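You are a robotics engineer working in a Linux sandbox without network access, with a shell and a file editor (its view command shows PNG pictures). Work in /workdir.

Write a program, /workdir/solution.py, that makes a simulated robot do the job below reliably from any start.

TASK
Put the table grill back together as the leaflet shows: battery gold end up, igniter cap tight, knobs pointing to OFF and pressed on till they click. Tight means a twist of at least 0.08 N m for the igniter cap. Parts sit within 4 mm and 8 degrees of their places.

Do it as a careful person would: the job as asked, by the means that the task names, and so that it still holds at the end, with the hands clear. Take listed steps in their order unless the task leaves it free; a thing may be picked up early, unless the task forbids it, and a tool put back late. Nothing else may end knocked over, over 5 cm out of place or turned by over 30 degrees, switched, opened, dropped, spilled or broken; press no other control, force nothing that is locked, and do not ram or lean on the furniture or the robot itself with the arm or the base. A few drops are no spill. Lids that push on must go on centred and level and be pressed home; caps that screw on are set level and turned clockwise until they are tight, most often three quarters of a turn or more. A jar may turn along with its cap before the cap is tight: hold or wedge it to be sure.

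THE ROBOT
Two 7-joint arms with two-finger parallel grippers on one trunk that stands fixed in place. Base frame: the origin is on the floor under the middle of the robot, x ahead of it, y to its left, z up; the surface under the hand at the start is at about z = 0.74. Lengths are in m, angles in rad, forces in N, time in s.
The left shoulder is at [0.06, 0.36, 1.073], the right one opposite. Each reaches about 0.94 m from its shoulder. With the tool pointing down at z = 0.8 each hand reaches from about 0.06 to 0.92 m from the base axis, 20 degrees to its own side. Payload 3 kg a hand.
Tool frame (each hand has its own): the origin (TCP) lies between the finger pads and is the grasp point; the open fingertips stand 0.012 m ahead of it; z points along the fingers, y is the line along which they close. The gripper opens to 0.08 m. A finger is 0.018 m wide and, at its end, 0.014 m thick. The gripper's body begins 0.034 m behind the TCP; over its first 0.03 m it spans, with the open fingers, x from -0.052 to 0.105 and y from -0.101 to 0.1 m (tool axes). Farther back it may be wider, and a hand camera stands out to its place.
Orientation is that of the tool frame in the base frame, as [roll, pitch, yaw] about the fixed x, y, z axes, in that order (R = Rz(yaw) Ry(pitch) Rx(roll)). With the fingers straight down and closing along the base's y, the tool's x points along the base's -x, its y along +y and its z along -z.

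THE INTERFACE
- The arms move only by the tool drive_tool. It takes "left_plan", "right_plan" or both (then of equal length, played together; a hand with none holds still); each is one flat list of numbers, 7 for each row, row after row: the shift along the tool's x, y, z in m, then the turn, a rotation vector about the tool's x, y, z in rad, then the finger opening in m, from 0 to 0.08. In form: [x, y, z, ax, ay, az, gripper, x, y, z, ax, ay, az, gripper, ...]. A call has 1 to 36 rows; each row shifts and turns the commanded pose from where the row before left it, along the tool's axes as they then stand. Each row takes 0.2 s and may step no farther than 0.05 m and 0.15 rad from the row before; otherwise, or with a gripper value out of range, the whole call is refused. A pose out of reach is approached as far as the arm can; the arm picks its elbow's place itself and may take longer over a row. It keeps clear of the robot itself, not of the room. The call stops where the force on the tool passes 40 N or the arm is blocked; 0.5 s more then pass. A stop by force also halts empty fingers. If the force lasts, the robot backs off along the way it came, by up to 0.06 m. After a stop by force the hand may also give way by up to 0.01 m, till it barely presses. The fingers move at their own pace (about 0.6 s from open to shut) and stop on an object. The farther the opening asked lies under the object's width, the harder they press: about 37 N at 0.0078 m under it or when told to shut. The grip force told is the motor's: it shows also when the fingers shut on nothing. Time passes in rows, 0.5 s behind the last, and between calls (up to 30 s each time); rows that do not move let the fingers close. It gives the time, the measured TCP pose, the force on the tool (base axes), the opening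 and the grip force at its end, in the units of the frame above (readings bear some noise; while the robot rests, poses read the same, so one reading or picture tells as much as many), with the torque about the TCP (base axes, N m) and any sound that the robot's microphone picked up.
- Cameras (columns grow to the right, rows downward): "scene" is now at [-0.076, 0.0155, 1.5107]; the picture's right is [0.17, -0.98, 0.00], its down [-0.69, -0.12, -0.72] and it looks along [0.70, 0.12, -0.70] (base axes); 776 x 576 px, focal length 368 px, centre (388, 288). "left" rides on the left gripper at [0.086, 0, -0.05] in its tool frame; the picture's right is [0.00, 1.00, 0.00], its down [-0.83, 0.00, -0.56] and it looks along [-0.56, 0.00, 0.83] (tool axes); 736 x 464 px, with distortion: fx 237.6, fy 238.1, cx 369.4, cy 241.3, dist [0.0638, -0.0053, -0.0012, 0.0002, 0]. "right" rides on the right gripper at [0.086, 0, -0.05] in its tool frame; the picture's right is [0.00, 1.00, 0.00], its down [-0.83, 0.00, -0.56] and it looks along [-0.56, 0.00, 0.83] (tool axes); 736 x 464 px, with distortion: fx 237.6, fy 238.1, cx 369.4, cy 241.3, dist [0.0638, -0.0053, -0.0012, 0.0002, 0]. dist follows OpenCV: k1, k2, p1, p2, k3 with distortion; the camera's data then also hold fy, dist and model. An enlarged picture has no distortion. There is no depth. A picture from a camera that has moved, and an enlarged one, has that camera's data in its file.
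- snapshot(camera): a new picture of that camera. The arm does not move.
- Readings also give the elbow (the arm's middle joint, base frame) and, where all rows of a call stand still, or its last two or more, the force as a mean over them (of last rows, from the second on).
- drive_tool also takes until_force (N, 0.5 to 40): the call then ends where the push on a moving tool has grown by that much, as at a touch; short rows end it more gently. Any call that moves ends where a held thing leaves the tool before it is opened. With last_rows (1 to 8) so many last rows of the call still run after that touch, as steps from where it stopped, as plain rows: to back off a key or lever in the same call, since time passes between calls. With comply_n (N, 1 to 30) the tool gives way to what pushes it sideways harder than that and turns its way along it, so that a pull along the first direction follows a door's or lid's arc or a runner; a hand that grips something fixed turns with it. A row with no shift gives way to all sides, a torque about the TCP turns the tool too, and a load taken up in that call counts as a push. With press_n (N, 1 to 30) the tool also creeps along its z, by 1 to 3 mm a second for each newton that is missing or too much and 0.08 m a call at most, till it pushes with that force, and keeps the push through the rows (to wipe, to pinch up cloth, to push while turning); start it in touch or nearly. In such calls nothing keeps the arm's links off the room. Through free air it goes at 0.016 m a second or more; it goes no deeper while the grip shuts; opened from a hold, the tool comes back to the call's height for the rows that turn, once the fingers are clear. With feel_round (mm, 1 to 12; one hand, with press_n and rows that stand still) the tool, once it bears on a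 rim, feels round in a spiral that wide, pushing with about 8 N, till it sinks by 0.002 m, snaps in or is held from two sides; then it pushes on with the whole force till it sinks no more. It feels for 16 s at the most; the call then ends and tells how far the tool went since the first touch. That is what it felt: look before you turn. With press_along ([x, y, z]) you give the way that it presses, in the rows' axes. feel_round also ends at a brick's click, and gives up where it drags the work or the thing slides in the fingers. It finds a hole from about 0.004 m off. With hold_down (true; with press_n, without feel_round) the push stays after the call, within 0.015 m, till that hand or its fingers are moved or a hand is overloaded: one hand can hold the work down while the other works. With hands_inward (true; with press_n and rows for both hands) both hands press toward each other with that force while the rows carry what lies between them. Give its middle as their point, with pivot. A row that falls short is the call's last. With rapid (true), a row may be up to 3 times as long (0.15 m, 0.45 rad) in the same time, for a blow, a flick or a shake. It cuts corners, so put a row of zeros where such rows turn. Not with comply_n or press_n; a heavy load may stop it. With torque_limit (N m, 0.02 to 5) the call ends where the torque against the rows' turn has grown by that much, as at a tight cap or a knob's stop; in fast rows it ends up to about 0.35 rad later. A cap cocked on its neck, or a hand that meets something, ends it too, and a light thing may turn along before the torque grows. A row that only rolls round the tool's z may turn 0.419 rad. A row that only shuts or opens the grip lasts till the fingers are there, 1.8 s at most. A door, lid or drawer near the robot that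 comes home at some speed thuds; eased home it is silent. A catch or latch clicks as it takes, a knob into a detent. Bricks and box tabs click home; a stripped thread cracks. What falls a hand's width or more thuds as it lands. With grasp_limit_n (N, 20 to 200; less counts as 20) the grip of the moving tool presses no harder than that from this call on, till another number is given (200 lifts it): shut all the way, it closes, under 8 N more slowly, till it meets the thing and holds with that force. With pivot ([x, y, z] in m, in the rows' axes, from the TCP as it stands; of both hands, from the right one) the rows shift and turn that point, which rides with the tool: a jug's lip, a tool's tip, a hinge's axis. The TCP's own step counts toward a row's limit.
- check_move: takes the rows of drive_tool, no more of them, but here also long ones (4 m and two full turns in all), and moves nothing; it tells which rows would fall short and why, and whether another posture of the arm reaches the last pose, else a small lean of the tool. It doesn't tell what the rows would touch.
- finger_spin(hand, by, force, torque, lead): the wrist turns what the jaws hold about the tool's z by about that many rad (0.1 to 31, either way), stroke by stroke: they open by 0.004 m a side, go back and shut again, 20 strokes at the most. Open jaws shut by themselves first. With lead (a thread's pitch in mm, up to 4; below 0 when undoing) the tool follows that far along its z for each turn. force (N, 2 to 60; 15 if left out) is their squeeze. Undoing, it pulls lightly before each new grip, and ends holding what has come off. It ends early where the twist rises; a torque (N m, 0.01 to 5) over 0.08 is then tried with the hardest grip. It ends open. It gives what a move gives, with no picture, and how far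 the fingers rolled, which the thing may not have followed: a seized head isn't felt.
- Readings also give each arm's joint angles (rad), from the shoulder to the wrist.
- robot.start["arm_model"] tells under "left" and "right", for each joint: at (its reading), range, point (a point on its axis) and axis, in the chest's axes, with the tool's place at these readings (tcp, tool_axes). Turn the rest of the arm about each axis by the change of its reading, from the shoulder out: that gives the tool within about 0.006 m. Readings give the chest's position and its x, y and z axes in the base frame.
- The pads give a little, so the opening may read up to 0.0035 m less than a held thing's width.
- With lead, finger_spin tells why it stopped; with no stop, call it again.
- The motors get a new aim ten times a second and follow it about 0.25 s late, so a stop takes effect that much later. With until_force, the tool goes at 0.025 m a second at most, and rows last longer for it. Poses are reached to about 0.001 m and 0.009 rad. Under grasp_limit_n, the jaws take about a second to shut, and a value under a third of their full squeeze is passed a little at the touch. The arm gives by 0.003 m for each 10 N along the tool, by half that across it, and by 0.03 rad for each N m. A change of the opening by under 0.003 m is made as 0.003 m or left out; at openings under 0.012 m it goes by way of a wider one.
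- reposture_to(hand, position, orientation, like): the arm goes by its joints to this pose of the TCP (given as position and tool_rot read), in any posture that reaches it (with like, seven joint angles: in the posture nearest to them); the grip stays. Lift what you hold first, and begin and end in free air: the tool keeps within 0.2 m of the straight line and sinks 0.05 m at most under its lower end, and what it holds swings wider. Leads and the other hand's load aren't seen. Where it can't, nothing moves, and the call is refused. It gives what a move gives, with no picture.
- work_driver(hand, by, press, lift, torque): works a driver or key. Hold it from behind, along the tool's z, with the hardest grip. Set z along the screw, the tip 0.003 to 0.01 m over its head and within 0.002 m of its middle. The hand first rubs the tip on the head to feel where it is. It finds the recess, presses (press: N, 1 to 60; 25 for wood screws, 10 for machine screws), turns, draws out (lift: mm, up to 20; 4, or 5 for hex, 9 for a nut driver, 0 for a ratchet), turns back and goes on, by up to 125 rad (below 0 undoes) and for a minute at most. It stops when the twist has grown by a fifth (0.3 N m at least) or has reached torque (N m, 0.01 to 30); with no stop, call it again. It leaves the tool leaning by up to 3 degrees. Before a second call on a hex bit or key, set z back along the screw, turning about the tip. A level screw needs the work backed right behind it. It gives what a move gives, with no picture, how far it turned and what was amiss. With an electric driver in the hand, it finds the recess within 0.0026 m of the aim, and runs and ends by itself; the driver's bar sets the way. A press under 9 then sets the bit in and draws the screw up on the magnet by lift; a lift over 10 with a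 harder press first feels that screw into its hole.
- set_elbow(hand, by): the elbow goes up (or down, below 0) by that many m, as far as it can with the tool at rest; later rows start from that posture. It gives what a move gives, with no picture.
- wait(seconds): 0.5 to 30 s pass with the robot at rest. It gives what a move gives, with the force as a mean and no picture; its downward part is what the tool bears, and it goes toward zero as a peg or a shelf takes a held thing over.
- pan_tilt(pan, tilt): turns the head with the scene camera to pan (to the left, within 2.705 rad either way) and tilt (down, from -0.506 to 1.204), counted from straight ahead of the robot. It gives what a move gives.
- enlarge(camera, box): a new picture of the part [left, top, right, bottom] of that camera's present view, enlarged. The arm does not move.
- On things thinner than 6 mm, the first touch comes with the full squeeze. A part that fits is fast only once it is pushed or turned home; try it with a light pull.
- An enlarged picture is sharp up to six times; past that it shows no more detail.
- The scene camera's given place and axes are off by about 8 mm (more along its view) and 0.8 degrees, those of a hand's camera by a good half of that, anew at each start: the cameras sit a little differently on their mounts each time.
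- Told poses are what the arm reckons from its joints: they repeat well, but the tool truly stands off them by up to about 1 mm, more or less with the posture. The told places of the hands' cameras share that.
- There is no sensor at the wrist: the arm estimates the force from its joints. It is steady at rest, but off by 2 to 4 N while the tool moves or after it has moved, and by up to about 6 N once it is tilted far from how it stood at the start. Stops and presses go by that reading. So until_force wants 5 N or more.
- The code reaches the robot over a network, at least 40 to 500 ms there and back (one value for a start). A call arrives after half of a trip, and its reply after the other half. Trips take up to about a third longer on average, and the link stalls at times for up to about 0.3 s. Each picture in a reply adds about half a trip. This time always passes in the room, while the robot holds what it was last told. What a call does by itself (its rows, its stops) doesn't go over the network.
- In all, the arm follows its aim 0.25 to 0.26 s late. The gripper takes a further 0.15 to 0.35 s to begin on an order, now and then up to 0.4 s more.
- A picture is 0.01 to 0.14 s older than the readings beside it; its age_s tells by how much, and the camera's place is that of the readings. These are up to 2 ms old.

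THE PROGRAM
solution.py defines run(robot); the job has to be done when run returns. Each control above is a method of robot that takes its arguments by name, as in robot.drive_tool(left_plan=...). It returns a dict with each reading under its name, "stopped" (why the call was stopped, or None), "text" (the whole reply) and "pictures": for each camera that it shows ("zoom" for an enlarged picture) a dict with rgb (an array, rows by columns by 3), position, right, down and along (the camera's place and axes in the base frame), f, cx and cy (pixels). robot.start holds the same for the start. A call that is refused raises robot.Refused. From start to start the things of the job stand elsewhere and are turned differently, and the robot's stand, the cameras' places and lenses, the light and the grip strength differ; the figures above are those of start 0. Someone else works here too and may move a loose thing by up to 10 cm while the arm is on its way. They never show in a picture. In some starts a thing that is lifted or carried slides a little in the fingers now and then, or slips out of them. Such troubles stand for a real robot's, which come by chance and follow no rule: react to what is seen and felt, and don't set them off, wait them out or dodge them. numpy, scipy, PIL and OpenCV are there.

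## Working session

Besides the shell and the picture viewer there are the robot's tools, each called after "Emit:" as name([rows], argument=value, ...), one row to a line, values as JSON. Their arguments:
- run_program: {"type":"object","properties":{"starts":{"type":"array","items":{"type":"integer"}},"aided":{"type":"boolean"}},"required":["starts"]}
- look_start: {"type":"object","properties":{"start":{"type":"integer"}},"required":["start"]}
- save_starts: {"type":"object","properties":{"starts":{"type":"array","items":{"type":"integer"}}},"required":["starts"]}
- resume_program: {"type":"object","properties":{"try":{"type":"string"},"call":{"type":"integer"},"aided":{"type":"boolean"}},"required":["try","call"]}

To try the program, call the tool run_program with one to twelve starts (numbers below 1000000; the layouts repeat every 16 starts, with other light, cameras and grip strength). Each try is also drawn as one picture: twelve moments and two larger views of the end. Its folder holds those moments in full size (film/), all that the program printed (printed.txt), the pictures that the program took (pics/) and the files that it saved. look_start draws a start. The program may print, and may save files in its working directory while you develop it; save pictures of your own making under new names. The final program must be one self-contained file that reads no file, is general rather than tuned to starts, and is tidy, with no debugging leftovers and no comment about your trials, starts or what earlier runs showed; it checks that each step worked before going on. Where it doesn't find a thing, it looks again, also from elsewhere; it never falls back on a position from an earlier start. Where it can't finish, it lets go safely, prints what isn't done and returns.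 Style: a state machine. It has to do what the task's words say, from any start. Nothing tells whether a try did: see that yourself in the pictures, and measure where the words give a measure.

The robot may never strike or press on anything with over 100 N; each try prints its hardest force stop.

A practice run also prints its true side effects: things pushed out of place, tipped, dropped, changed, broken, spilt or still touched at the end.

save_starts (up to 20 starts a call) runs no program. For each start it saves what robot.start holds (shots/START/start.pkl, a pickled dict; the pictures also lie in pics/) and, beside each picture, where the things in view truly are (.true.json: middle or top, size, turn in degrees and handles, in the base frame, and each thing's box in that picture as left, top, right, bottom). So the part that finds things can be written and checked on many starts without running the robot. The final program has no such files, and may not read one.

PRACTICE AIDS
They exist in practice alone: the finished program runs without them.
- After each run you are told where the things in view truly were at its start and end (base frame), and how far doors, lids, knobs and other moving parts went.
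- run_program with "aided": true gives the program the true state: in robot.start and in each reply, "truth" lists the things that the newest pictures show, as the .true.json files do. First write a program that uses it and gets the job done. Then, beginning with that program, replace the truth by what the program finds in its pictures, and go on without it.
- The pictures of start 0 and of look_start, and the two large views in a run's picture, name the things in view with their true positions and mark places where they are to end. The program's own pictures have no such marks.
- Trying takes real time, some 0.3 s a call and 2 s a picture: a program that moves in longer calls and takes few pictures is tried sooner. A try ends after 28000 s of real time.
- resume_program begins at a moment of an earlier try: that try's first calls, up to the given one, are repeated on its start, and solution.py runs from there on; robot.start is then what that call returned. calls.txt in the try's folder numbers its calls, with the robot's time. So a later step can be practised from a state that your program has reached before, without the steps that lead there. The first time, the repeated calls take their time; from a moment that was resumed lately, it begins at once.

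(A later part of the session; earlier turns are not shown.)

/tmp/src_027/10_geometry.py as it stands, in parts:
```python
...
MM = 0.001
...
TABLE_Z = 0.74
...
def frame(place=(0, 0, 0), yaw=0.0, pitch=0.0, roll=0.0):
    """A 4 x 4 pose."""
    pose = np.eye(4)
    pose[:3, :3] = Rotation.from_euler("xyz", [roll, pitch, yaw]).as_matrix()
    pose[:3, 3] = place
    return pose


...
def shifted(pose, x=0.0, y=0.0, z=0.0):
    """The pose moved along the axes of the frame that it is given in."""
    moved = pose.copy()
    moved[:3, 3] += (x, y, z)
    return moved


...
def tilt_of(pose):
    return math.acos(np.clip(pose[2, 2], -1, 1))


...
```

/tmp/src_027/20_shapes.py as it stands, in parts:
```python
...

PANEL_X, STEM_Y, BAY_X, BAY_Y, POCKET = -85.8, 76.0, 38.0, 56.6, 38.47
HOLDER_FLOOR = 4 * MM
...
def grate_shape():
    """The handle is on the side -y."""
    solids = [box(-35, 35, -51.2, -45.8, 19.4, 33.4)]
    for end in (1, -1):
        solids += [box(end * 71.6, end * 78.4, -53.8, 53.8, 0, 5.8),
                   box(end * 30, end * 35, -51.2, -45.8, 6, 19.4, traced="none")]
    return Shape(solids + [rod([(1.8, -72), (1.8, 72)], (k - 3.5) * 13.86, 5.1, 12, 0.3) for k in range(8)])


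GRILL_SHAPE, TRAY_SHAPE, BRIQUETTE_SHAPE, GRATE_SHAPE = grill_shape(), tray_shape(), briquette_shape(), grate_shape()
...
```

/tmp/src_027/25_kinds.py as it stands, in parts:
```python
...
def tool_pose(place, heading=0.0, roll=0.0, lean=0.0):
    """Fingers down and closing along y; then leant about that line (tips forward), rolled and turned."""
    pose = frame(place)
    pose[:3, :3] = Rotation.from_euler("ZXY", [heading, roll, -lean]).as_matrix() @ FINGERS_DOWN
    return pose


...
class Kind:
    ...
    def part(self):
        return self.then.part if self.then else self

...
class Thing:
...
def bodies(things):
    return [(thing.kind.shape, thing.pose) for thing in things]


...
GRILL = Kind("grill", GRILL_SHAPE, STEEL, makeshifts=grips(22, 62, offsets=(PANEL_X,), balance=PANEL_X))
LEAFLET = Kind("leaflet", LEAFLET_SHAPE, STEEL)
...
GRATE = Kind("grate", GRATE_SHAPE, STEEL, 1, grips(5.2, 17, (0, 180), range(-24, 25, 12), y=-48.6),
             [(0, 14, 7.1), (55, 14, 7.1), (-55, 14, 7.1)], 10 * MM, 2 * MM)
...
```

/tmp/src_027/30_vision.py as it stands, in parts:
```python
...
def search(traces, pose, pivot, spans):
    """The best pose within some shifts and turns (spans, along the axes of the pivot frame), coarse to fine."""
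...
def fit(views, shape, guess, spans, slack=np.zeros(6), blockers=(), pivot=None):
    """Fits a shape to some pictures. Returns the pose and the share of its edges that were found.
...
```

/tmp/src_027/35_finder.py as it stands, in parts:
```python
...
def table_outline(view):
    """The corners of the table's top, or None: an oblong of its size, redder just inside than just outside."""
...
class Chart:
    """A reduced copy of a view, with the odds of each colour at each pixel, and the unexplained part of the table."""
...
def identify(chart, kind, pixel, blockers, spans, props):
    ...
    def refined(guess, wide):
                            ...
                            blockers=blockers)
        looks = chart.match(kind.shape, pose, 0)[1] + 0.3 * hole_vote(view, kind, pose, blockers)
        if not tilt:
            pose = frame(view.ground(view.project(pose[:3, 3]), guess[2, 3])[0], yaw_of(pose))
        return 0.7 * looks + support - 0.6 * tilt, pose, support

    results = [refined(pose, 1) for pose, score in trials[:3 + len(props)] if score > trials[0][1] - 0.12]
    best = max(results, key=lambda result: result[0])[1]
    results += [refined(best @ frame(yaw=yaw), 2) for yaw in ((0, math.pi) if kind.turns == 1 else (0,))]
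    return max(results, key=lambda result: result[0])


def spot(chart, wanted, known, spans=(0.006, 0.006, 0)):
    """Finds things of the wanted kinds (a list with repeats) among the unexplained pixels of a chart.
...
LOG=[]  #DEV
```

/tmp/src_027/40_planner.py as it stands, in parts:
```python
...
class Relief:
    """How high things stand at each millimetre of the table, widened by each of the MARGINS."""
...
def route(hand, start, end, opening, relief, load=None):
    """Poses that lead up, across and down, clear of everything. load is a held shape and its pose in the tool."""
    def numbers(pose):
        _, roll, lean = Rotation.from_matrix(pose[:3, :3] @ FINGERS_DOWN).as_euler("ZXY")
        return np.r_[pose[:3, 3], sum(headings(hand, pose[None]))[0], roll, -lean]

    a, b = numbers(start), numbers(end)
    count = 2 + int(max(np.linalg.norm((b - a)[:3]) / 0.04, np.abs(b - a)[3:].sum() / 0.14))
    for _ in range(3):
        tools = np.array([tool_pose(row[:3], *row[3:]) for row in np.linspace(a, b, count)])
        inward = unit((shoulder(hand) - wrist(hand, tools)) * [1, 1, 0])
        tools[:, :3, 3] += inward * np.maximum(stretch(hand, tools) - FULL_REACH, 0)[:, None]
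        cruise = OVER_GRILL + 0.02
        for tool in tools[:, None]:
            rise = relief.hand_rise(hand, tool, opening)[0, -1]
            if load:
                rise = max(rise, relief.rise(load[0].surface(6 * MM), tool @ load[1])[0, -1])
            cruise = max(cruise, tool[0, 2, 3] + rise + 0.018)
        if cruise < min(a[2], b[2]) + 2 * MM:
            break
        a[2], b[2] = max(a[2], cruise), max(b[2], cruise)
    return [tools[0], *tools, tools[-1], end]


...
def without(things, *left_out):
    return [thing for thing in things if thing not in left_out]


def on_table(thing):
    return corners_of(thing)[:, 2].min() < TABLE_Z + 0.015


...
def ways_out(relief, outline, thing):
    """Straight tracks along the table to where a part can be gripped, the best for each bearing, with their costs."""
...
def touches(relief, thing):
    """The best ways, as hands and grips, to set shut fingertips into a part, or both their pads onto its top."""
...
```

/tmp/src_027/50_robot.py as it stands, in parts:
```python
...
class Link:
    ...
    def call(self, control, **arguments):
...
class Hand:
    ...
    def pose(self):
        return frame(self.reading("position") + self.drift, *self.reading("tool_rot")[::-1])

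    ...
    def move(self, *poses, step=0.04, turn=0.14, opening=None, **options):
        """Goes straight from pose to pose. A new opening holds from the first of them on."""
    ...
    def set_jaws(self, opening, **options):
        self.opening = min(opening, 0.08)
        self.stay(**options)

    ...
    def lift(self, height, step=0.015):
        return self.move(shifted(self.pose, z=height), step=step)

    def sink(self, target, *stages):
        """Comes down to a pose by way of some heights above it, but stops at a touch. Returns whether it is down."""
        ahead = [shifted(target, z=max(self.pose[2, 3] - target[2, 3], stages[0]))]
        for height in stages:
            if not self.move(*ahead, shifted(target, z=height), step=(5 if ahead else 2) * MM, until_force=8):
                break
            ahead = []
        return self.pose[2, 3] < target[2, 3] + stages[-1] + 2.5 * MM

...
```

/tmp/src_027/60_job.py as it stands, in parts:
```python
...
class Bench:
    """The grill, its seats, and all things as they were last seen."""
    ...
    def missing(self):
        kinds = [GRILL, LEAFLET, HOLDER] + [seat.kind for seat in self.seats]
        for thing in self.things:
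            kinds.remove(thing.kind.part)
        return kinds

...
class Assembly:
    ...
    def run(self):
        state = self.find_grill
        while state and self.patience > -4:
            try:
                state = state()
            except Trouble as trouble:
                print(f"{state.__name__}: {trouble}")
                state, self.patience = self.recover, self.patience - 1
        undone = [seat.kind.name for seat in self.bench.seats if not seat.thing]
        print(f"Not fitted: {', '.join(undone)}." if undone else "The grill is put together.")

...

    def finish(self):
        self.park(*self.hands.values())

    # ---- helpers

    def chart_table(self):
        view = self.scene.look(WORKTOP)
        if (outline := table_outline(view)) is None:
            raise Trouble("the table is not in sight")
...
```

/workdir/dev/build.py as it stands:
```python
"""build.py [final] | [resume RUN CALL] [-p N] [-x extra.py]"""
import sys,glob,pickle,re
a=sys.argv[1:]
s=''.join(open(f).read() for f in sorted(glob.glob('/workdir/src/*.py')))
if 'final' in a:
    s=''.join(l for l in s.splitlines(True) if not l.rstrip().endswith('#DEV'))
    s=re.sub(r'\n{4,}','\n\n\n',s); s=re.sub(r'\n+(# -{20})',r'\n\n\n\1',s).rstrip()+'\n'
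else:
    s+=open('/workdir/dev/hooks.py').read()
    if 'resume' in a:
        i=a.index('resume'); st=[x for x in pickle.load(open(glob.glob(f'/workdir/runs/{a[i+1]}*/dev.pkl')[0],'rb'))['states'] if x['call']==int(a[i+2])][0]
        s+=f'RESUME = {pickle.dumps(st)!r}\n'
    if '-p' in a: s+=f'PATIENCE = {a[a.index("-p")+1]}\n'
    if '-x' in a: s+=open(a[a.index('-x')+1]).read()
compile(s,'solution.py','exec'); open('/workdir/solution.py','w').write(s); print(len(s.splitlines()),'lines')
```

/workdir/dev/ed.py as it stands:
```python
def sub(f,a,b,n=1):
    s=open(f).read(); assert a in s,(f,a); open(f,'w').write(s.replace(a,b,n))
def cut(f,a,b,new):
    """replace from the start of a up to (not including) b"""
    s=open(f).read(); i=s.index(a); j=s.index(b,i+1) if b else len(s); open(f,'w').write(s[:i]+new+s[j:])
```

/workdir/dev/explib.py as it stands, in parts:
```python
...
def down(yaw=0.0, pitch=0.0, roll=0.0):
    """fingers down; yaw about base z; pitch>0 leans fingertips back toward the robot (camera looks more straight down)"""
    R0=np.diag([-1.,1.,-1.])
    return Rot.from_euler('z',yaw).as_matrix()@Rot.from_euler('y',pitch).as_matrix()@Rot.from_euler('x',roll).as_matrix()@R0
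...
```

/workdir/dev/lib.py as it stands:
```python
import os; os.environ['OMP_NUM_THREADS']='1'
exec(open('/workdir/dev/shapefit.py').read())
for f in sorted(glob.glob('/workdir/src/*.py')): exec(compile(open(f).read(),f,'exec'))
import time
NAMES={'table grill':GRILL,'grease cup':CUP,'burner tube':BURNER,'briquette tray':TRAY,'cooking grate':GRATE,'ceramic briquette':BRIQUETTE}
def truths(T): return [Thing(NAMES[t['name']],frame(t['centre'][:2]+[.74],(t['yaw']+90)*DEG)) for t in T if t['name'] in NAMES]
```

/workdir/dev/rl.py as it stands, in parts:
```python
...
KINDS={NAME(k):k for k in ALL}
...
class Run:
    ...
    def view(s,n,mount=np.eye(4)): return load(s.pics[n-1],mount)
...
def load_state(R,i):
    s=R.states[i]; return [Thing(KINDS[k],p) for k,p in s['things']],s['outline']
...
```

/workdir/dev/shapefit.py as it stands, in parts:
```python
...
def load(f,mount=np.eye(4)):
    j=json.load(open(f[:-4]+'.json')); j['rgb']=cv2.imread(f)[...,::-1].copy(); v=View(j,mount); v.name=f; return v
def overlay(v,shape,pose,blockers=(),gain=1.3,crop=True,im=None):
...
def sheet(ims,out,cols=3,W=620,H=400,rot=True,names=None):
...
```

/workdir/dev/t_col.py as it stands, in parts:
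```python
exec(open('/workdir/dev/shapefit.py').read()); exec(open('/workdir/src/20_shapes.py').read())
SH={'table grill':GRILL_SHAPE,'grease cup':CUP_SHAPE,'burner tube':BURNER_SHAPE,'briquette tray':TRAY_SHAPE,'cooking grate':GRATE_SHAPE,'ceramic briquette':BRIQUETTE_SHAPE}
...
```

```bash
cd /workdir && sed -n 183,330p runs/027_start62/log.txt | grep "MOVE\|TROUBLE\|missing.*(\|burner\|repost" | cut -c1-220; sed -n 790,850p runs/027_start62/log.txt | grep "MOVE\|TROUBLE\|missing.*(\|briq\|repost" | cut -c1-220
```

```text
  TROUBLE the burner has not come along
  missing [] [('burner -y', 0.97, 1.17, 0.68, [0.621, 0.537, 0.74, 0], '-y:1.17/0.68 -z:1.12/0.64 -z:1.10/0.76')] cpu 39
  missing [] [('briquette', 0.9, 1.29, 0.76, [0.628, 0.047, 0.74, 0]), ('briquette', 0.77, 1.3, 0.82, [0.76, 0.067, 0.74, 0]), ('briquette', 0.76, 1.37, 0.93, [0.885, 0.072, 0.74, 0]), ('tray', 0.68, 1.35, 0.92, [0.81, 0
  MOVE burner -y l w18 l-35 r0 x28 (0.648,0.541 h7 c0.0)->(0.594,0.525 h-60 c2.0) up0 TURN cpu 2
   fit50 pic39 burner -y s=0.61 mm [ 0.5 -3.9 -0.9] deg [ 0.   0.  -0.3]
  TROUBLE the burner is no longer where it was
  missing ['burner'] [('burner -z', 0.98, 1.14, 0.58, [0.623, 0.533, 0.74, 0], '-z:1.14/0.58 er:1.03/0.64 -z:1.03/0.65'), ('burner -z', 0.8, 1.1, 0.55, [0.622, 0.535, 0.74, 0], '-z:1.10/0.55 -z:1.01/0.62 er:1.01/0.62'), 
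  missing ['burner'] [] cpu 0
  missing [] [('briquette', 0.9, 1.3, 0.77, [0.628, 0.047, 0.74, 0]), ('briquette', 0.77, 1.31, 0.83, [0.76, 0.067, 0.74, 0]), ('briquette', 0.76, 1.37, 0.93, [0.885, 0.072, 0.74, 0]), ('tray', 0.68, 1.35, 0.92, [0.81, 0
  MOVE burner l w18 l-0 r-8 x0 (0.625,0.535 h6 c0.0)->(0.770,0.166 h6 c1.1) up8  cpu 1
   fit54 pic48 burner s=0.77 mm [-1.6 -0.2 -2.6] deg [0.  0.  0.8]
  TROUBLE the burner is no longer where it was
   fit55 pic49 burner -z s=0.85 mm [-0.  -0.  -0.1] deg [ 0.  0. -0.]
  missing [] [('burner -z', 0.83, 1.35, 0.86, [0.623, 0.534, 0.74, 0], '-z:1.35/0.86 er:1.16/0.85 +y:1.07/0.77')] cpu 3
  missing [] [('briquette', 0.9, 1.3, 0.76, [0.628, 0.047, 0.74, 0]), ('briquette', 0.78, 1.31, 0.83, [0.76, 0.067, 0.74, 0]), ('briquette', 0.76, 1.37, 0.93, [0.885, 0.072, 0.74, 0]), ('tray', 0.69, 1.35, 0.92, [0.81, 0
  MOVE burner -z l w18 l-35 r0 x28 (0.651,0.538 h7 c0.0)->(0.629,0.511 h105 c2.0) up0 TURN cpu 2
   fit58 pic57 burner -z s=0.66 mm [-2.5 -0.7 -3.4] deg [0.  0.  0.2]
   fit59 pic58 burner -z s=0.95 mm [ 0.9 -0.2 -2.7] deg [ 0.3 -0.3  0.3]
   fit60 pic59 burner +x s=0.84 mm [-0.  -0.3  0.5] deg [ 0.   0.  -0.1]
  MOVE burner +x l w18 l40 r0 x8 (0.625,0.525 h-75 c0.0)->(0.650,0.580 h-45 c0.4) up0 TURN cpu 1
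  TROUBLE the left hand has not got where it should
  c166 t458 l reposture_to {'hand': 'left'} z=380.1 w=30.1 F [ 1.5 -2.  -1.7] e1.37 j3=0.1  
  missing [] [('briquette', 0.9, 1.29, 0.76, [0.628, 0.047, 0.74, 0]), ('briquette', 0.77, 1.3, 0.83, [0.76, 0.067, 0.74, 0]), ('briquette', 0.76, 1.37, 0.93, [0.885, 0.072, 0.74, 0]), ('tray', 0.68, 1.35, 0.92, [0.81, 0
  MOVE burner +x l w18 l40 r0 x8 (0.625,0.525 h-75 c0.0)->(0.650,0.580 h-45 c0.4) up0 TURN cpu 1
   fit63 pic67 burner +x s=0.80 mm [ 0.  -0.2 -0. ] deg [ 0.   0.  -0.1]
   fit78 pic68 burner +x s=0.77 mm [-0.1 -0.2  0.3] deg [-0.3  0.2  0.4]
   fit79 pic68 burner +x s=0.77 mm [-0.1 -0.2  0.3] deg [-0.3  0.2  0.4]
   fit80 pic68 burner +x s=0.66 mm [ 9.9  0.1 -9.9] deg [-0.4  8.4  0.2]
   fit81 pic68 burner +x s=0.46 mm [-17.6  -0.1  18.6] deg [0.  0.2 0.6]
   fit180 pic118 briquette s=0.83 mm [-1.2  0.4  0.1] deg [ 0.   0.  -0.2]
   fit181 pic118 briquette s=0.83 mm [-1.2  0.4  0.1] deg [ 0.   0.  -0.2]
   fit182 pic118 briquette s=0.83 mm [-1.2  0.4  0.1] deg [ 0.   0.  -0.2]
  MOVE briquette r w0 l45 r-3 x-6 (0.831,0.027 h76 c1.1)->(0.789,-0.045 h76 c1.6) up0 RELAY cpu 2
   fit183 pic119 briquette s=0.97 mm [-0.5  2.7  0.2] deg [ 0.   0.  -0.2]
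   fit184 pic119 briquette s=0.83 mm [-0.4  0.1 -0.7] deg [0.  0.  0.1]
   fit186 pic120 briquette s=0.21 mm [-3.5  2.9 -0.2] deg [ 0.   0.  -2.3]
   fit187 pic120 briquette s=0.54 mm [17.8 32.   0.4] deg [ 0.   0.  -0.7]
  TROUBLE the briquette is not where it was let go
   fit192 pic121 briquette s=0.84 mm [-0.1  0.1 -0.6] deg [0.  0.  0.2]
  missing [] [('briquette', 0.9, np.float32(1.6), 0.84, [0.81, 0.004, 0.74, 0], 'te:1.60/0.84 -z:1.23/0.68 +y:0.92/0.52')] cpu 3
  missing [] [('briquette', 0.77, 1.43, 0.91, [0.885, 0.072, 0.74, 0])] cpu 7
  MOVE briquette r w53 l20 r0 x-1 (0.807,0.004 h42 c0.5)->(0.673,-0.023 h145 c0.0) up0 RELAY cpu 2
   fit195 pic129 briquette s=0.89 mm [ 3.3 -0.8 -0.2] deg [0.  0.  0.8]
```

```bash
cd /workdir && cat > /tmp/a.py <<'E'
exec(open('/workdir/dev/rl.py').read())
R=Run('027_start59')
for i,s in enumerate(R.states):
    if s['call'] in (398,409):
        th,ol=load_state(R,i)
        t=[t for t in th if t.kind is GRATE and on_table(t)][0]
        rel=Relief(without(th,t)); ways=ways_out(rel,ol,t)
        print(s['call'],t.pose[:3,3],tilt_of(t.pose),len(ways),len(touches(rel,t)))
for i,s in enumerate(R.states):
    print(s['call'],[p[2,3].round(4) for k,p in s['things'] if k=='grate'],end='; ')
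E
python3 /tmp/a.py; grep -n "fit.* grate" runs/027_start59/log.txt | head -12
```

```text
398 [0.897 0.257 0.74 ] 0.0 0 77
409 [0.895 0.298 0.74 ] 0.0 7 80
38 [np.float64(0.74), np.float64(0.74)]; 54 [np.float64(0.74), np.float64(0.74)]; 72 [np.float64(0.74), np.float64(0.74)]; 72 [np.float64(0.74), np.float64(0.74)]; 91 [np.float64(0.74), np.float64(0.74)]; 109 [np.float64(0.74), np.float64(0.74)]; 112 [np.float64(0.74), np.float64(0.74)]; 130 [np.float64(0.74), np.float64(0.74)]; 148 [np.float64(0.74), np.float64(0.74)]; 151 [np.float64(0.74), np.float64(0.74)]; 169 [np.float64(0.74), np.float64(0.74)]; 187 [np.float64(0.74), np.float64(0.74)]; 205 [np.float64(0.74), np.float64(0.74)]; 224 [np.float64(0.74), np.float64(0.74)]; 240 [np.float64(0.74), np.float64(0.74)]; 260 [np.float64(0.74), np.float64(0.74)]; 277 [np.float64(0.74), np.float64(0.74)]; 296 [np.float64(0.74), np.float64(0.74)]; 313 [np.float64(0.74), np.float64(0.74)]; 333 [np.float64(0.74), np.float64(0.74)]; 352 [np.float64(0.74), np.float64(0.74)]; 360 [np.float64(0.74), np.float64(0.74)]; 366 [np.float64(0.74), np.float64(0.74)]; 369 [np.float64(0.74), np.float64(0.74)]; 380 [np.float64(0.74), np.float64(0.74)]; 398 [np.float64(0.8281), np.float64(0.74)]; 409 [np.float64(0.8281), np.float64(0.74)]; 422 [np.float64(0.8281), np.float64(0.74)]; 440 [np.float64(0.8281), np.float64(0.8289)]; 443 [np.float64(0.8287), np.float64(0.8289)]; 462 [np.float64(0.8287), np.float64(0.8289)]; 462 [np.float64(0.8287), np.float64(0.8289)]; 508 [np.float64(0.8287), np.float64(0.8289)]; 508 [np.float64(0.8287), np.float64(0.8289)]; 529 [np.float64(0.8287), np.float64(0.8289)]; 550 [np.float64(0.8287), np.float64(0.8289)]; 559 [np.float64(0.8287), np.float64(0.8289)]; 559 [np.float64(0.8287), np.float64(0.8289)]; 562 [np.float64(0.8287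), np.float64(0.8289)]; 720:   fit171 pic88 grate s=0.87 mm [-1.7  0.8  0.6] deg [ 0.   0.  -0.2]
734:   fit172 pic89 grate s=0.88 mm [ 4.1 -1.6 -0. ] deg [0.  0.  7.1]
740:   fit173 pic90 grate s=0.90 mm [-0.2 -0.7  0.2] deg [0.  0.  0.1]
752:   fit174 pic91 grate s=0.73 mm [-0.8  0.3 -0.6] deg [-0.  -0.1 -0.1]
753:   fit175 pic91 grate s=0.71 mm [-0.7  0.2 -0.8] deg [ 0.  -0.  -0.1]
754:   fit176 pic91 grate s=0.53 mm [-16.1  -0.2   2.4] deg [ 0.4 -0.2 -0.1]
755:   fit177 pic91 grate s=0.52 mm [14.6  0.5  2.9] deg [-0.2 -1.1 -0.1]
768:   fit180 pic93 grate s=0.79 mm [ 0.3 -0.  -1. ] deg [0.5 0.2 0.4]
769:   fit181 pic93 grate s=0.80 mm [ 0.3 -0.  -1.1] deg [0.6 0.2 0.4]
770:   fit182 pic93 grate s=0.80 mm [ 0.3 -0.  -1.1] deg [0.6 0.2 0.4]
778:   fit183 pic94 grate s=0.90 mm [-0.4 -0.   0.5] deg [ 0.  0. -0.]
795:   fit186 pic101 grate s=0.90 mm [-0.9 -0.2 -0.7] deg [ 0.   0.  -0.2]
```

```bash
cd /workdir && cat dev/t_sur.py; grep -n "missing" runs/027_start59/log.txt | head -2 | cut -c1-500; timeout 560 python3 dev/t_sur.py '027_start59'
```

```text
"""replays the first survey of runs"""
exec(open('/workdir/dev/rl.py').read())
import re
from multiprocessing import Pool
def one(d):
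    R=Run(d[5:]); L=open(R.d+'/log.txt').read(); st=R.states[0]
    m=re.search(r'SURVEY after call.*?fit\d+ pic(\d+)',L,re.S); ref=[Thing(KINDS[n],p) for n,p in st['things']]
    b=Bench(); b.grill=ref[0]; b.things=[t for t in ref if t.kind in(GRILL,LEAFLET)]; LOG.clear()
    o=table_outline(R.view(int(m[1])+1,st['mounts']['scene']))
    for n in range(int(m[1])+2,st['pic']+1): b.things+=spot(Chart(R.view(n,st['mounts']['scene']),o),b.missing(),b.things)
    odd=[(t.kind.name,t.pose[:2,3].round(3).tolist()) for t in b.things if min([apart(l,r.pose)[0]+.03*apart(l,r.pose)[1] for r in ref if r.kind is t.kind for l in t.kind.likes(t.pose)],default=1)>.008]
    return d[5:].replace('_start',':')+' '+' '.join(map(str,[*[t.log[1:4] for t in b.things if t.kind is BATTERY],*['MISS '+k.name for k in b.missing()],*odd]))
with Pool(2) as p: print(' | '.join(p.map(one,[d for g in sys.argv[1:] for d in sorted(glob.glob('runs/'+g))])))
49:  missing [] [('briquette', 0.79, 1.26, 0.74, [0.686, -0.087, 0.74, 0]), ('briquette', 0.73, 1.16, 0.68, [0.753, -0.082, 0.74, 0]), ('briquette', 0.71, 1.25, 0.8, [0.629, -0.072, 0.74, 0]), ('tray', 0.83, 1.43, 0.84, [0.911, 0.516, 0.74, 0])] cpu 14
51:  missing [] [] cpu 0
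027:59 (0.85, 1.18, 0.75)
```

```bash
cd /workdir && cat > /tmp/a.py <<'E'
exec(open('/workdir/dev/rl.py').read())
import re
R=Run('027_start59'); L=open(R.d+'/log.txt').read(); st=R.states[0]
m=re.search(r'SURVEY after call.*?fit\d+ pic(\d+)',L,re.S); ref=[Thing(KINDS[n],p) for n,p in st['things']]
b=Bench(); b.grill=ref[0]; b.things=[t for t in ref if t.kind in(GRILL,LEAFLET)]; LOG.clear()
o=table_outline(R.view(int(m[1])+1,st['mounts']['scene'])); ims=[]
for n in range(int(m[1])+2,st['pic']+1):
    v=R.view(n,st['mounts']['scene']); new=spot(Chart(v,o),b.missing(),b.things); b.things+=new
    for t in new:
        if t.kind is GRATE:
            print(n,t.log)
            if t.pose[0,3]>.85:
                bl=bodies(without(b.things,t)); ims.append(overlay(v,GRATE_SHAPE,t.pose,bl,crop=False,gain=1.2))
                for k in range(-1,5):
                    p,s=fit([v],GRATE_SHAPE,shifted(t.pose,0,k*.01386),[.006,.006,0,0,0,.09],blockers=bl); print(k,p[:2,3],s)
sheet(ims,'pics/t.png',1,776,576,rot=False)
E
python3 /tmp/a.py
```

```text
15 ('grate', 0.29, 1.41, 0.9, [0.674, 0.305, 0.74, 0])
15 ('grate', 0.28, 1.36, 0.92, [0.897, 0.257, 0.74, 0])
-1 [0.898 0.243] 0.9012345679012346
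0 [0.897 0.257] 0.9147157190635451
1 [0.896 0.27 ] 0.9328571428571428
2 [0.896 0.284] 0.8233333333333334
3 [0.895 0.298] 0.95
4 [0.895 0.312] 0.7955555555555556
```

View /workdir/pics/t.png

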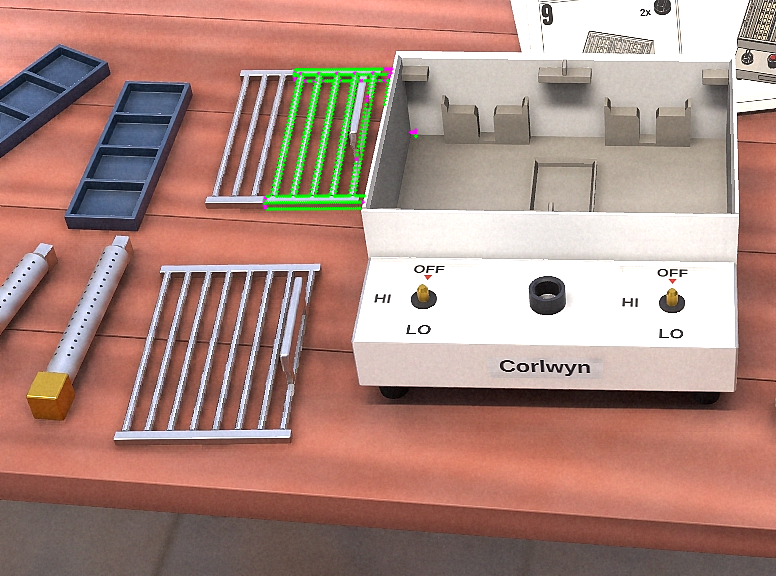

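```bash
cd /workdir && python3 -c "
import pickle,numpy as np
np.set_printoptions(precision=2,suppress=True)
x=pickle.load(open('runs/027_start62/dev.pkl','rb'))
for n,c,r in x['calls']:
    if 151<=n<=166: print(n,c[:6],np.array(r['left_joint angles']),np.array(r['left_position']),np.array(r['left_tool_rot']))
"; cat src/10_geometry.py | head -60; cat src/30_vision.py
```

```text
151 drive_ [-0.46  1.06  0.29  1.23 -0.32  1.5   0.01] [0.65 0.54 0.76] [ 3.14 -0.61 -3.03]
152 drive_ [-0.47  0.98  0.29  1.28 -0.31  1.53  0.  ] [0.65 0.54 0.79] [ 3.14 -0.61 -3.03]
153 drive_ [ 0.8   0.87 -0.92  1.94 -0.34  0.91  2.07] [0.63 0.51 0.87] [ 3.13  0.96 -1.32]
154 wait [ 0.8   0.87 -0.92  1.94 -0.34  0.91  2.07] [0.63 0.51 0.87] [ 3.13  0.96 -1.32]
156 drive_ [ 0.84  0.94 -0.98  1.95 -0.23  0.88  2.02] [0.63 0.51 0.86] [-3.13  0.96 -1.29]
157 drive_ [ 0.96  1.17 -1.11  1.94  0.1   0.86  1.81] [0.63 0.51 0.85] [-3.14  0.96 -1.3 ]
158 drive_ [ 0.96  1.17 -1.11  1.94  0.1   0.86  1.82] [0.63 0.51 0.85] [-3.14  0.96 -1.3 ]
159 drive_ [ 1.02  1.07 -1.2   1.97  0.06  0.91  1.76] [0.63 0.52 0.91] [-3.14  0.95 -1.3 ]
160 wait [ 1.02  1.07 -1.2   1.97  0.06  0.91  1.76] [0.63 0.51 0.91] [-3.14  0.95 -1.3 ]
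162 set_el [ 0.85  0.81 -0.99  1.96 -0.34  0.95  2.02] [0.63 0.51 0.91] [-3.14  0.95 -1.3 ]
163 drive_ [-1.18  0.8   0.82  1.68 -2.85 -0.57  1.68] [0.62 0.52 0.93] [3.13 0.76 2.52]
164 wait [-1.18  0.8   0.82  1.68 -2.85 -0.57  1.68] [0.62 0.52 0.93] [3.13 0.76 2.52]
165 drive_ [-1.17  0.76  0.79  1.69 -2.85 -0.57  1.7 ] [0.62 0.53 0.94] [3.13 0.73 2.54]
166 repost [-0.84  0.2   0.05  1.69 -0.01  1.25 -0.78] [0.5  0.8  1.12] [-3.14  0.    3.14]
import functools
import itertools
import math
import time
from dataclasses import dataclass, field, replace

import cv2
import numpy as np
from scipy import ndimage
from scipy.optimize import least_squares
from scipy.spatial.transform import Rotation

MM = 0.001
DEG = math.pi / 180
TABLE_Z = 0.74
TABLE, STEEL, BEIGE, BLUE, BLACK, GOLD, RED, GREEN, WOOD = range(9)


# ---------------------------------------------------------------- frames

def frame(place=(0, 0, 0), yaw=0.0, pitch=0.0, roll=0.0):
    """A 4 x 4 pose."""
    pose = np.eye(4)
    pose[:3, :3] = Rotation.from_euler("xyz", [roll, pitch, yaw]).as_matrix()
    pose[:3, 3] = place
    return pose


def nudge(twist):
    """The pose of a shift (three numbers) and a rotation vector (three more)."""
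    pose = np.eye(4)
    pose[:3, :3] = Rotation.from_rotvec(twist[3:]).as_matrix()
    pose[:3, 3] = twist[:3]
    return pose


def twist_of(pose):
    return np.r_[pose[:3, 3], Rotation.from_matrix(pose[:3, :3]).as_rotvec()]


def inv(pose):
    return np.linalg.inv(pose)


def apply(pose, points):
    return np.asarray(points) @ pose[:3, :3].T + pose[:3, 3]


def shifted(pose, x=0.0, y=0.0, z=0.0):
    """The pose moved along the axes of the frame that it is given in."""
    moved = pose.copy()
    moved[:3, 3] += (x, y, z)
    return moved


def yaw_of(pose):
    return math.atan2(pose[1, 0], pose[0, 0])


def tilt_of(pose):

# ---------------------------------------------------------------- pictures

GLARE = 238  # brighter pixels have lost their colour and their detail


class View:
    """An enlarged picture (they have no distortion), the pose of its camera, and the hand that blocks part of it."""

    def __init__(self, picture, mount=np.eye(4)):
        self.rgb, self.hand, self.blockers = np.asarray(picture["rgb"]), None, []
        self.f, self.centre = picture["f"], np.array([picture["cx"], picture["cy"]]) - 0.5
        self.size = np.array(self.rgb.shape[1::-1])
        self.told = camera_pose(picture)
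        self.pose = self.told @ mount
        self.tone = cv2.GaussianBlur(np.log(self.rgb.astype(np.float32) + 25), (0, 0), 1.0)

    def edge_gaps(self):
        """For each of eight directions, how far each pixel lies from an edge that faces that way."""
        dx, dy = (cv2.Sobel(self.tone, cv2.CV_32F, *order, scale=500) for order in ((1, 0), (0, 1)))
        strongest = (dx ** 2 + dy ** 2).argmax(2)[..., None]
        dx, dy = (np.take_along_axis(slope, strongest, 2)[..., 0] for slope in (dx, dy))
        edges = cv2.Canny(dx.astype(np.int16), dy.astype(np.int16), 50, 90, L2gradient=True) > 0
        sector = np.arctan2(dy, dx) * 8 / math.pi
        return np.array([cv2.distanceTransform(np.uint8(~edges | (np.abs((sector - k + 4) % 8 - 4) > 1.1)),
                                               cv2.DIST_L2, 3) for k in range(8)])

    def project(self, points):
        local = apply(inv(self.pose), points)
        return self.centre + self.f * local[..., :2] / np.maximum(local[..., 2:], 1e-3)

    def inside(self, pixels, border=0):
        return ((pixels > border) & (pixels < self.size - 1 - border)).all(-1)

    def shows(self, points, blockers):
        """Which of the points are in the picture, and not behind the hand or other bodies."""
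        shown = self.inside(self.project(points), 4)
        for shape, pose in [*blockers, *self.blockers]:
            shown[shown] = ~shape.hides(apply(inv(pose), points[shown]), apply(inv(pose), self.pose[:3, 3]))
        return shown

    def ground(self, pixels, z):
        """Where the rays through these pixels meet the height z."""
        pixels = np.atleast_2d(pixels)
        rays = np.c_[(pixels - self.centre) / self.f, np.ones(len(pixels))] @ self.pose[:3, :3].T
        return self.pose[:3, 3] + rays * ((z - self.pose[2, 3]) / np.minimum(rays[:, 2:], -1e-3))

    def scale(self, points):
        """Pixels per metre at a point, or at each of several."""
        return self.f / np.maximum(apply(inv(self.pose), points)[..., 2], 0.02)


def camera_pose(picture):
    pose = np.eye(4)
    pose[:3, :3] = Rotation.from_matrix(np.array([picture[k] for k in ("right", "down", "along")]).T).as_matrix()
    pose[:3, 3] = picture["position"]
    return pose


class Trace:
    """The visible edge samples of a shape in a view, to be matched with the picture's edges."""

    def __init__(self, view, shape, pose, blockers=(), most=900):
        self.view, index = view, shape.seen_from(apply(inv(pose), view.pose[:3, 3]))
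        index = index[view.shows(apply(pose, shape.points[index]), blockers)]
        self.index = index[np.linspace(0, len(index) - 1, min(most, len(index))).astype(int)]
        self.points, self.along = shape.points[self.index], shape.along[self.index]
        self.scale = view.scale(apply(pose, self.points))

    def scan(self, pose, reach):
        """Contrast peaks across each edge, up to reach pixels to both sides."""
        self.pixels = self.view.project(apply(pose, self.points))
        tangent = unit(self.view.project(apply(pose, self.points + MM * self.along)) - self.pixels)
        self.normal = tangent[:, ::-1] * [1, -1]
        steps, profile = np.arange(-math.ceil(reach) - 2, math.ceil(reach) + 3), 0
        for slide in (-3, -1, 1, 3):
            spots = (self.pixels + slide * tangent)[:, None] + steps[:, None] * self.normal[:, None]
            profile = profile + cv2.remap(self.view.tone, spots.astype(np.float32), None, cv2.INTER_LINEAR,
                                          borderMode=cv2.BORDER_REPLICATE) / 4
        self.glare = profile[..., 1].min(1) > math.log(GLARE + 25)
        slope = np.linalg.norm(np.gradient(profile, axis=1), axis=2)
        before, after = np.roll(slope, 1, 1), np.roll(slope, -1, 1)
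        peak = (slope > before) & (slope >= after)
        peak[:, [0, -1]] = False
        self.fine = steps + np.where(peak, 0.5 * (after - before) / (2 * slope - before - after + 1e-9), 0)
        self.peaks = np.where(peak, slope ** 2 / (slope ** 2 + 0.035 ** 2), 0)

    def match(self, pose, reach):
        """Ties each sample to the likeliest edge of the picture within reach (m)."""
        reach = np.maximum(reach * self.scale, 2.0)[:, None]
        self.scan(pose, reach.max())
        best = (self.peaks * np.exp(-2 * (self.fine / reach) ** 2)).argmax(1)
        rows = np.arange(len(best))
        self.weight = self.peaks[rows, best]
        self.found = self.pixels + self.fine[rows, best][:, None] * self.normal

    def misses(self, pose):
        """How far (m) each sample lies from the edge that it is tied to."""
        return ((self.view.project(apply(pose, self.points)) - self.found) * self.normal).sum(1) / self.scale

    def hits(self, pose):
        """Which of the samples lie on a clear edge. Those in glare count half."""
        limit = np.maximum(0.4 * MM, 1.2 / self.scale)
        self.match(pose, 2 * limit)
        return np.maximum((np.abs(self.misses(pose)) < limit) & (self.weight > 0.2), self.glare / 2)

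    def linearise(self, pose, nudged, size):
        """Notes how the samples move toward each of some poses, a small share (size) of the way out."""
        self.scan(pose, 0)
        self.rates = np.array([self.view.project(apply(other, self.points)) - self.pixels for other in nudged]) / size
        return (self.rates * self.normal).sum(2)

    def scores(self, grid, blur):
        """How near to edges the samples lie, for each mix (a row of the grid) of those moves."""
        sector = np.rint(np.arctan2(*self.normal.T[::-1]) * 8 / math.pi).astype(int) % 8
        u, v = (np.clip(self.pixels[:, k] + grid @ self.rates[..., k] + 0.5, 0, self.view.size[k] - 1).astype(int)
                for k in (0, 1))
        return np.exp(-0.5 * (self.view.edge_gaps[sector, v, u] / blur) ** 2).sum(1)


def traces_of(views, shape, pose, blockers, most):
    traces = [Trace(view, shape, pose, blockers, most // len(views)) for view in views]
    return [trace for trace in traces if len(trace.index) >= 25]


def search(traces, pose, pivot, spans):
    """The best pose within some shifts and turns (spans, along the axes of the pivot frame), coarse to fine."""
    def moved(twist):
        return pivot @ nudge(twist) @ inv(pivot) @ pose

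    axes = np.diag(spans)[spans > 0]
    across = np.hstack([trace.linearise(pose, [moved(1e-3 * axis) for axis in axes], 1e-3) for trace in traces])
    sweeps = np.sqrt(np.mean(across ** 2, axis=1)) + 1e-6
    step = finest = max(0.3 * MM * max(trace.scale.mean() for trace in traces), 0.8)
    while np.prod(2 * np.ceil(sweeps / step) + 1) > 16000:
        step *= 1.15
    counts = np.ceil(sweeps / step).astype(int)
    grid, cell = np.array(list(itertools.product(*[np.linspace(-1, 1, 2 * n + 1) for n in counts]))), 1 / counts
    while True:
        scores = sum(trace.scores(grid, 0.6 * (step + finest)) for trace in traces) / across.shape[1]
        grid = grid[np.argsort(0.01 * (grid ** 2).sum(1) - scores)[:40]]
        if step <= finest:
            return moved(grid[0] @ axes)
        step, cell = step / 2, cell / 2
        around = np.array(list(itertools.product((-1, 0, 1), repeat=len(axes)))) * cell
        grid = np.unique((grid[:, None] + around).reshape(-1, len(axes)).round(6), axis=0)


def settle(views, shape, pose, guess, play, blockers, pivot):
    """Draws a pose onto the nearest edges, held to the guess by springs as soft as the play."""
    def moved(values):
        return pivot @ nudge(values @ np.diag(play)[play > 0]) @ inv(pivot) @ guess

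    def misses(pose):
        return np.concatenate([trace.misses(pose) for trace in traces])

    values = twist_of(inv(pivot) @ pose @ inv(guess) @ pivot)[play > 0] / play[play > 0]
    traces, springs = traces_of(views, shape, pose, blockers, 900), np.eye(len(values))
    if not traces:
        return pose, 0.0
    for reach in (1.4 * MM, 0.9 * MM, 0.6 * MM):
        for trace in traces:
            trace.match(pose, reach)
        weight, scale = np.hstack([(trace.weight, trace.scale) for trace in traces])
        blur = np.maximum(reach / 4, 0.6 / scale)
        for _ in range(4):
            now = misses(pose)
            rates = np.array([misses(moved(values + 0.01 * axis)) - now for axis in springs]) / 0.01
            pulls = rates * weight / (1 + (now / blur) ** 2) / (4 * blur) ** 2
            values = values - np.linalg.solve(pulls @ rates.T + springs, pulls @ now + values)
            pose = moved(values)
    return pose, float(np.concatenate([trace.hits(pose) for trace in traces]).mean())


def likeliest(fits):
    """Of fits in the order of how likely they were beforehand, a later one wins only if it is clearly better."""
    return functools.reduce(lambda best, other: other if other[1] > best[1] + 0.05 else best, fits)


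def fit(views, shape, guess, spans, slack=np.zeros(6), blockers=(), pivot=None):
    """Fits a shape to some pictures. Returns the pose and the share of its edges that were found.

    spans are the shifts and turns that are searched; slack is the play left in the other directions.
    """
    spans, pose = np.array(spans, float), guess
    pivot = frame(apply(guess, shape.middle)) if pivot is None else pivot
    for part in (1, 0.2) if spans[3:].max() > 0.1 else (1,):
        traces = traces_of(views, shape, pose, blockers, 300)
        if not traces:
            return guess, 0.0
        pose = search(traces, pose, pose @ inv(guess) @ pivot, part * spans)
    play = np.maximum(spans, slack)
    return likeliest([settle(views, shape, guess, guess, np.minimum(play, [MM] * 3 + [0.02] * 3), blockers, pivot),
                      settle(views, shape, pose, guess, play, blockers, pivot)])


def hole_vote(view, kind, pose, blockers):
    """Outlines hardly tell which way up a part lies. From -1 to 1: does a close view show holes where they belong?"""
    holes = np.array({BURNER: BURNER_HOLES, BRIQUETTE: BRIQUETTE_HOLES}.get(kind.part, [])).reshape(-1, 6)
    pose = pose @ kind.rest
    points, normals = apply(pose, holes[:, :3] * MM), holes[:, 3:] @ pose[:3, :3].T
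    points = points[((unit(view.pose[:3, 3] - points) * normals).sum(1) > 0.4) & view.shows(points, blockers)]
    if not len(points) or not view.hand:
        return 0.0
    spots = points[:, None] + np.array([-3.2, 3.2, -1, 0, 1])[:, None] * MM * pose[:3, 0]
    tones = cv2.remap(view.tone[..., 1], np.float32(view.project(spots)), None, cv2.INTER_LINEAR)
    return np.sign(tones[:, :2].min(1) - tones[:, 2:].min(1) - 0.05).sum() / (len(points) + len(holes) / 4)
```

```bash
cd /workdir && cat > /tmp/e.py <<'E'
exec(open('/workdir/dev/ed.py').read())
f='src/40_planner.py'
sub(f,'''    for _ in range(3):
        tools = np.array([tool_pose(row[:3], *row[3:]) for row in np.linspace(a, b, count)])
''','''    for _ in range(3):
        rows = np.linspace(a, b, count)
        if abs(b[3] - a[3]) > 1 and np.abs(rows[:, 5]).max() > 0.6:  # swinging round at a lean would flip the wrist
            rows[:, 5] *= 1 - np.sin(np.linspace(0, math.pi, count))
        tools = np.array([tool_pose(row[:3], *row[3:]) for row in rows])
''')
f='src/20_shapes.py'
sub(f,'PANEL_X, STEM_Y, BAY_X, BAY_Y, POCKET = -85.8, 76.0, 38.0, 56.6, 38.47','PANEL_X, STEM_Y, BAY_X, BAY_Y, POCKET, BAR_PITCH = -85.8, 76.0, 38.0, 56.6, 38.47, 13.86  # mm')
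sub(f,'(k - 3.5) * 13.86','(k - 3.5) * BAR_PITCH')
f='src/35_finder.py'
sub(f,'''    results += [refined(best @ frame(yaw=yaw), 2) for yaw in ((0, math.pi) if kind.turns == 1 else (0,))]
''','''    if kind is GRATE:  # it looks much the same some bars farther on
        results += [refined(best @ frame([0, bars * BAR_PITCH * MM, 0]), 1) for bars in (-3, -2, -1, 1, 2, 3)]
        best = max(results, key=lambda result: result[0])[1]
    results += [refined(best @ frame(yaw=yaw), 2) for yaw in ((0, math.pi) if kind.turns == 1 else (0,))]
''')
f='src/50_robot.py'
cut(f,'''        ahead = [shifted(target, z=max''','''        return self.pose[2, 3] < target''','''        above = shifted(target, z=max(self.pose[2, 3] - target[2, 3], near))
        if self.move(above, shifted(target, z=near), step=5 * MM, until_force=8):
            self.move(shifted(target, z=height), step=min(2 * MM, (near - height) / 5), until_force=8)
''')
sub(f,'def sink(self, target, *stages):','def sink(self, target, near, height):')
sub(f,'"""Comes down to a pose by way of some heights above it, but stops at a touch. Returns whether it is down."""','"""Comes down to a height over a pose, slowly once near, but stops at a touch. Returns whether it is down."""')
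sub(f,'stages[-1] + 2.5','height + 2.5')
E
python3 /tmp/e.py && grep -n "sink(" src/*.py && sed -n '/def sink/,/def park/p' src/50_robot.py && timeout 570 python3 dev/t_sur.py '027_*' '025_*' '020_*'
```

```text
src/50_robot.py:138:    def sink(self, target, near, height):
src/60_job.py:290:        if not bench.anchor(hand.look(corners_of(grill))) or not hand.sink(grill.pose @ grip.pose, 0.02, 0):
src/60_job.py:318:        hand.sink(tool, 0.025 if thing.kind is CUP else 3 * MM, -2 * MM)
src/60_job.py:333:        if not hand.sink(tool, 0.02, 0):
src/60_job.py:375:        if not hand.sink(stroke.pose @ inv(self.held), 0.02, 0):
src/60_job.py:387:        hand.sink(tool, 0.02, 0.5 * MM)
src/60_job.py:417:        hand.sink(tool, max(entry, rise) + 0.008, rise)
src/60_job.py:432:        hand.sink(tool, 0.02, 0.012)
src/60_job.py:446:        hand.sink(tool, 0.028, 0.013)
    def sink(self, target, near, height):
        """Comes down to a height over a pose, slowly once near, but stops at a touch. Returns whether it is down."""
        above = shifted(target, z=max(self.pose[2, 3] - target[2, 3], near))
        if self.move(above, shifted(target, z=near), step=5 * MM, until_force=8):
            self.move(shifted(target, z=height), step=min(2 * MM, (near - height) / 5), until_force=8)
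        return self.pose[2, 3] < target[2, 3] + height + 2.5 * MM

    def park(self, relief):
027:52 (0.82, 1.17, 0.76) | 027:53 (0.83, 1.2, 0.79) | 027:54 (0.8, 1.26, 0.86) | 027:55 (0.83, 1.18, 0.76) | 027:56 (0.81, 1.24, 0.83) | 027:57 (0.82, 1.12, 0.71) | 027:58 (0.81, 1.25, 0.85) | 027:59 (0.85, 1.18, 0.75) ('grate', [0.895, 0.298]) | 027:60 (0.83, 1.18, 0.77) | 027:61 (0.83, 1.19, 0.78) | 027:62 (0.81, 1.17, 0.76) | 027:63 (0.82, 1.25, 0.84) | 025:5003 (0.86, 1.2, 0.78) | 025:5010 (0.87, 1.17, 0.75) | 025:5015 (0.8, 1.17, 0.77) | 025:5028 (0.83, 1.2, 0.8) | 025:5030 (0.8, 1.24, 0.84) | 025:5035 (0.84, 1.27, 0.87) | 025:5040 (0.83, 1.21, 0.81) | 025:5045 (0.86, 1.2, 0.79) | 020:42 (0.78, 1.22, 0.84) | 020:44 (0.84, 1.18, 0.77) | 020:46 (0.82, 1.19, 0.79) | 020:48 (0.83, 1.25, 0.85) | 020:50 (0.87, 1.14, 0.72)
```

```bash
cd /workdir && cat > /tmp/e.py <<'E'
exec(open('/workdir/dev/ed.py').read())
f='src/60_job.py'
cut(f,'''        while state and self.patience > -4:''','''        undone = ''','''        while state:
            try:
                state = state()
            except (Trouble, ValueError, cv2.error) as trouble:
                print(f"{state.__name__}: {trouble}")
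                self.patience -= 1
                state = None if state == self.finish else self.recover if self.patience > -4 else self.finish
''')
sub(f,'''    def finish(self):
        self.park''','''    def finish(self):
        """Sets down what is still held, on whatever is under it, and takes the hands away."""
        hand = self.hand
        if hand.holds:
            hand.move(shifted(hand.pose, z=TABLE_Z - hand.pose[2, 3]), step=2 * MM, until_force=8)
            hand.set_jaws(hand.width + 0.012)
            hand.lift(0.065)
        self.park''')
sub('src/10_geometry.py','import functools','''"""Puts a table grill back together, in the order of its leaflet.

The grill and its parts are modelled as sets of convex solids. They are spotted by colour in the scene camera's
pictures and placed exactly by fitting their edges in the hand cameras' pictures. A planner chooses a hand and a grip
that have reach and room at both ends of a move; where there are none, it first shifts, slides or rights the part.
Assembly, at the end of this file, is the state machine that does the job and checks each step.
"""
import functools''')
E
python3 /tmp/e.py; grep -n "CHOOSE\|TROUBLE\|MOVE" runs/018_start44/log.txt | head -30 | cut -c1-150; python3 - <<'E'
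import pickle
x=pickle.load(open('/workdir/runs/018_start44/dev.pkl','rb'))
print([(s['call'],s['things'][0][1][:2,3].round(3).tolist()) for s in x['states']][:12], x['states'][0].keys())
E
```

```text
50:CHOOSE after call 38
51:  MOVE grease cup r w36 l20 r0 x-12 (0.872,-0.223 h2 c0.2)->(0.590,-0.012 h-0 c0.0) up0 RELAY cpu 1
78:CHOOSE after call 54
79:  MOVE grease cup l w36 l-0 r0 x-20 (0.581,-0.011 h-0 c0.2)->(0.777,0.126 h-12 c0.4) up0  cpu 1
103:  TROUBLE the grease cup has slipped in the fingers
120:CHOOSE after call 76
128:CHOOSE after call 83
129:  MOVE grease cup l w36 l15 r0 x-31 (0.611,0.563 h-31 c0.0)->(0.863,0.104 h-12 c2.8) up8  cpu 0
150:  TROUBLE the grease cup has slipped in the fingers
166:CHOOSE after call 103
174:CHOOSE after call 110
175:  MOVE grease cup l w36 l15 r0 x-31 (0.659,0.236 h-59 c0.0)->(0.862,0.104 h-12 c2.8) up8  cpu 0
193:  TROUBLE the grease cup has slipped in the fingers
209:CHOOSE after call 130
217:CHOOSE after call 137
218:  MOVE grease cup l w36 l15 r0 x-31 (0.660,0.234 h-61 c0.0)->(0.862,0.104 h-12 c2.8) up8  cpu 0
249:CHOOSE after call 155
252:CHOOSE after call 155
253:  MOVE burner l w18 l15 r0 x-43 (0.634,0.439 h2 c1.0)->(0.840,0.051 h-11 c3.0) up19  cpu 2
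299:CHOOSE after call 176
300:  MOVE burner l w18 l15 r0 x-29 (0.606,0.479 h7 c0.0)->(0.876,0.159 h-11 c2.7) up19  cpu 1
332:CHOOSE after call 194
339:CHOOSE after call 197
340:  MOVE tray l w50 l20 r0 x-32 (0.820,0.479 h-2 c0.0)->(0.851,0.049 h-11 c3.4) up2  cpu 1
373:CHOOSE after call 215
374:  MOVE tray l w50 l20 r0 x-32 (0.738,0.604 h10 c0.2)->(0.873,0.160 h-11 c3.0) up2  cpu 0
405:CHOOSE after call 233
412:CHOOSE after call 236
413:  MOVE briquette l w41 l-30 r0 x10 (0.680,-0.057 h-173 c0.6)->(0.913,0.151 h169 c2.2) up1  cpu 2
448:CHOOSE after call 254
[(38, [0.76, 0.13]), (54, [0.76, 0.13]), (76, [0.76, 0.13]), (83, [0.856, 0.105]), (103, [0.856, 0.105]), (110, [0.856, 0.105]), (130, [0.856, 0.105]), (137, [0.856, 0.105]), (155, [0.856, 0.105]), (155, [0.856, 0.105]), (176, [0.856, 0.105]), (194, [0.856, 0.105])] dict_keys(['call', 'pic', 'things', 'seats', 'outline', 'mounts', 'openings'])
```

```bash
cd /workdir && python3 dev/build.py resume 018_start44 83
```

```text
2184 lines
```

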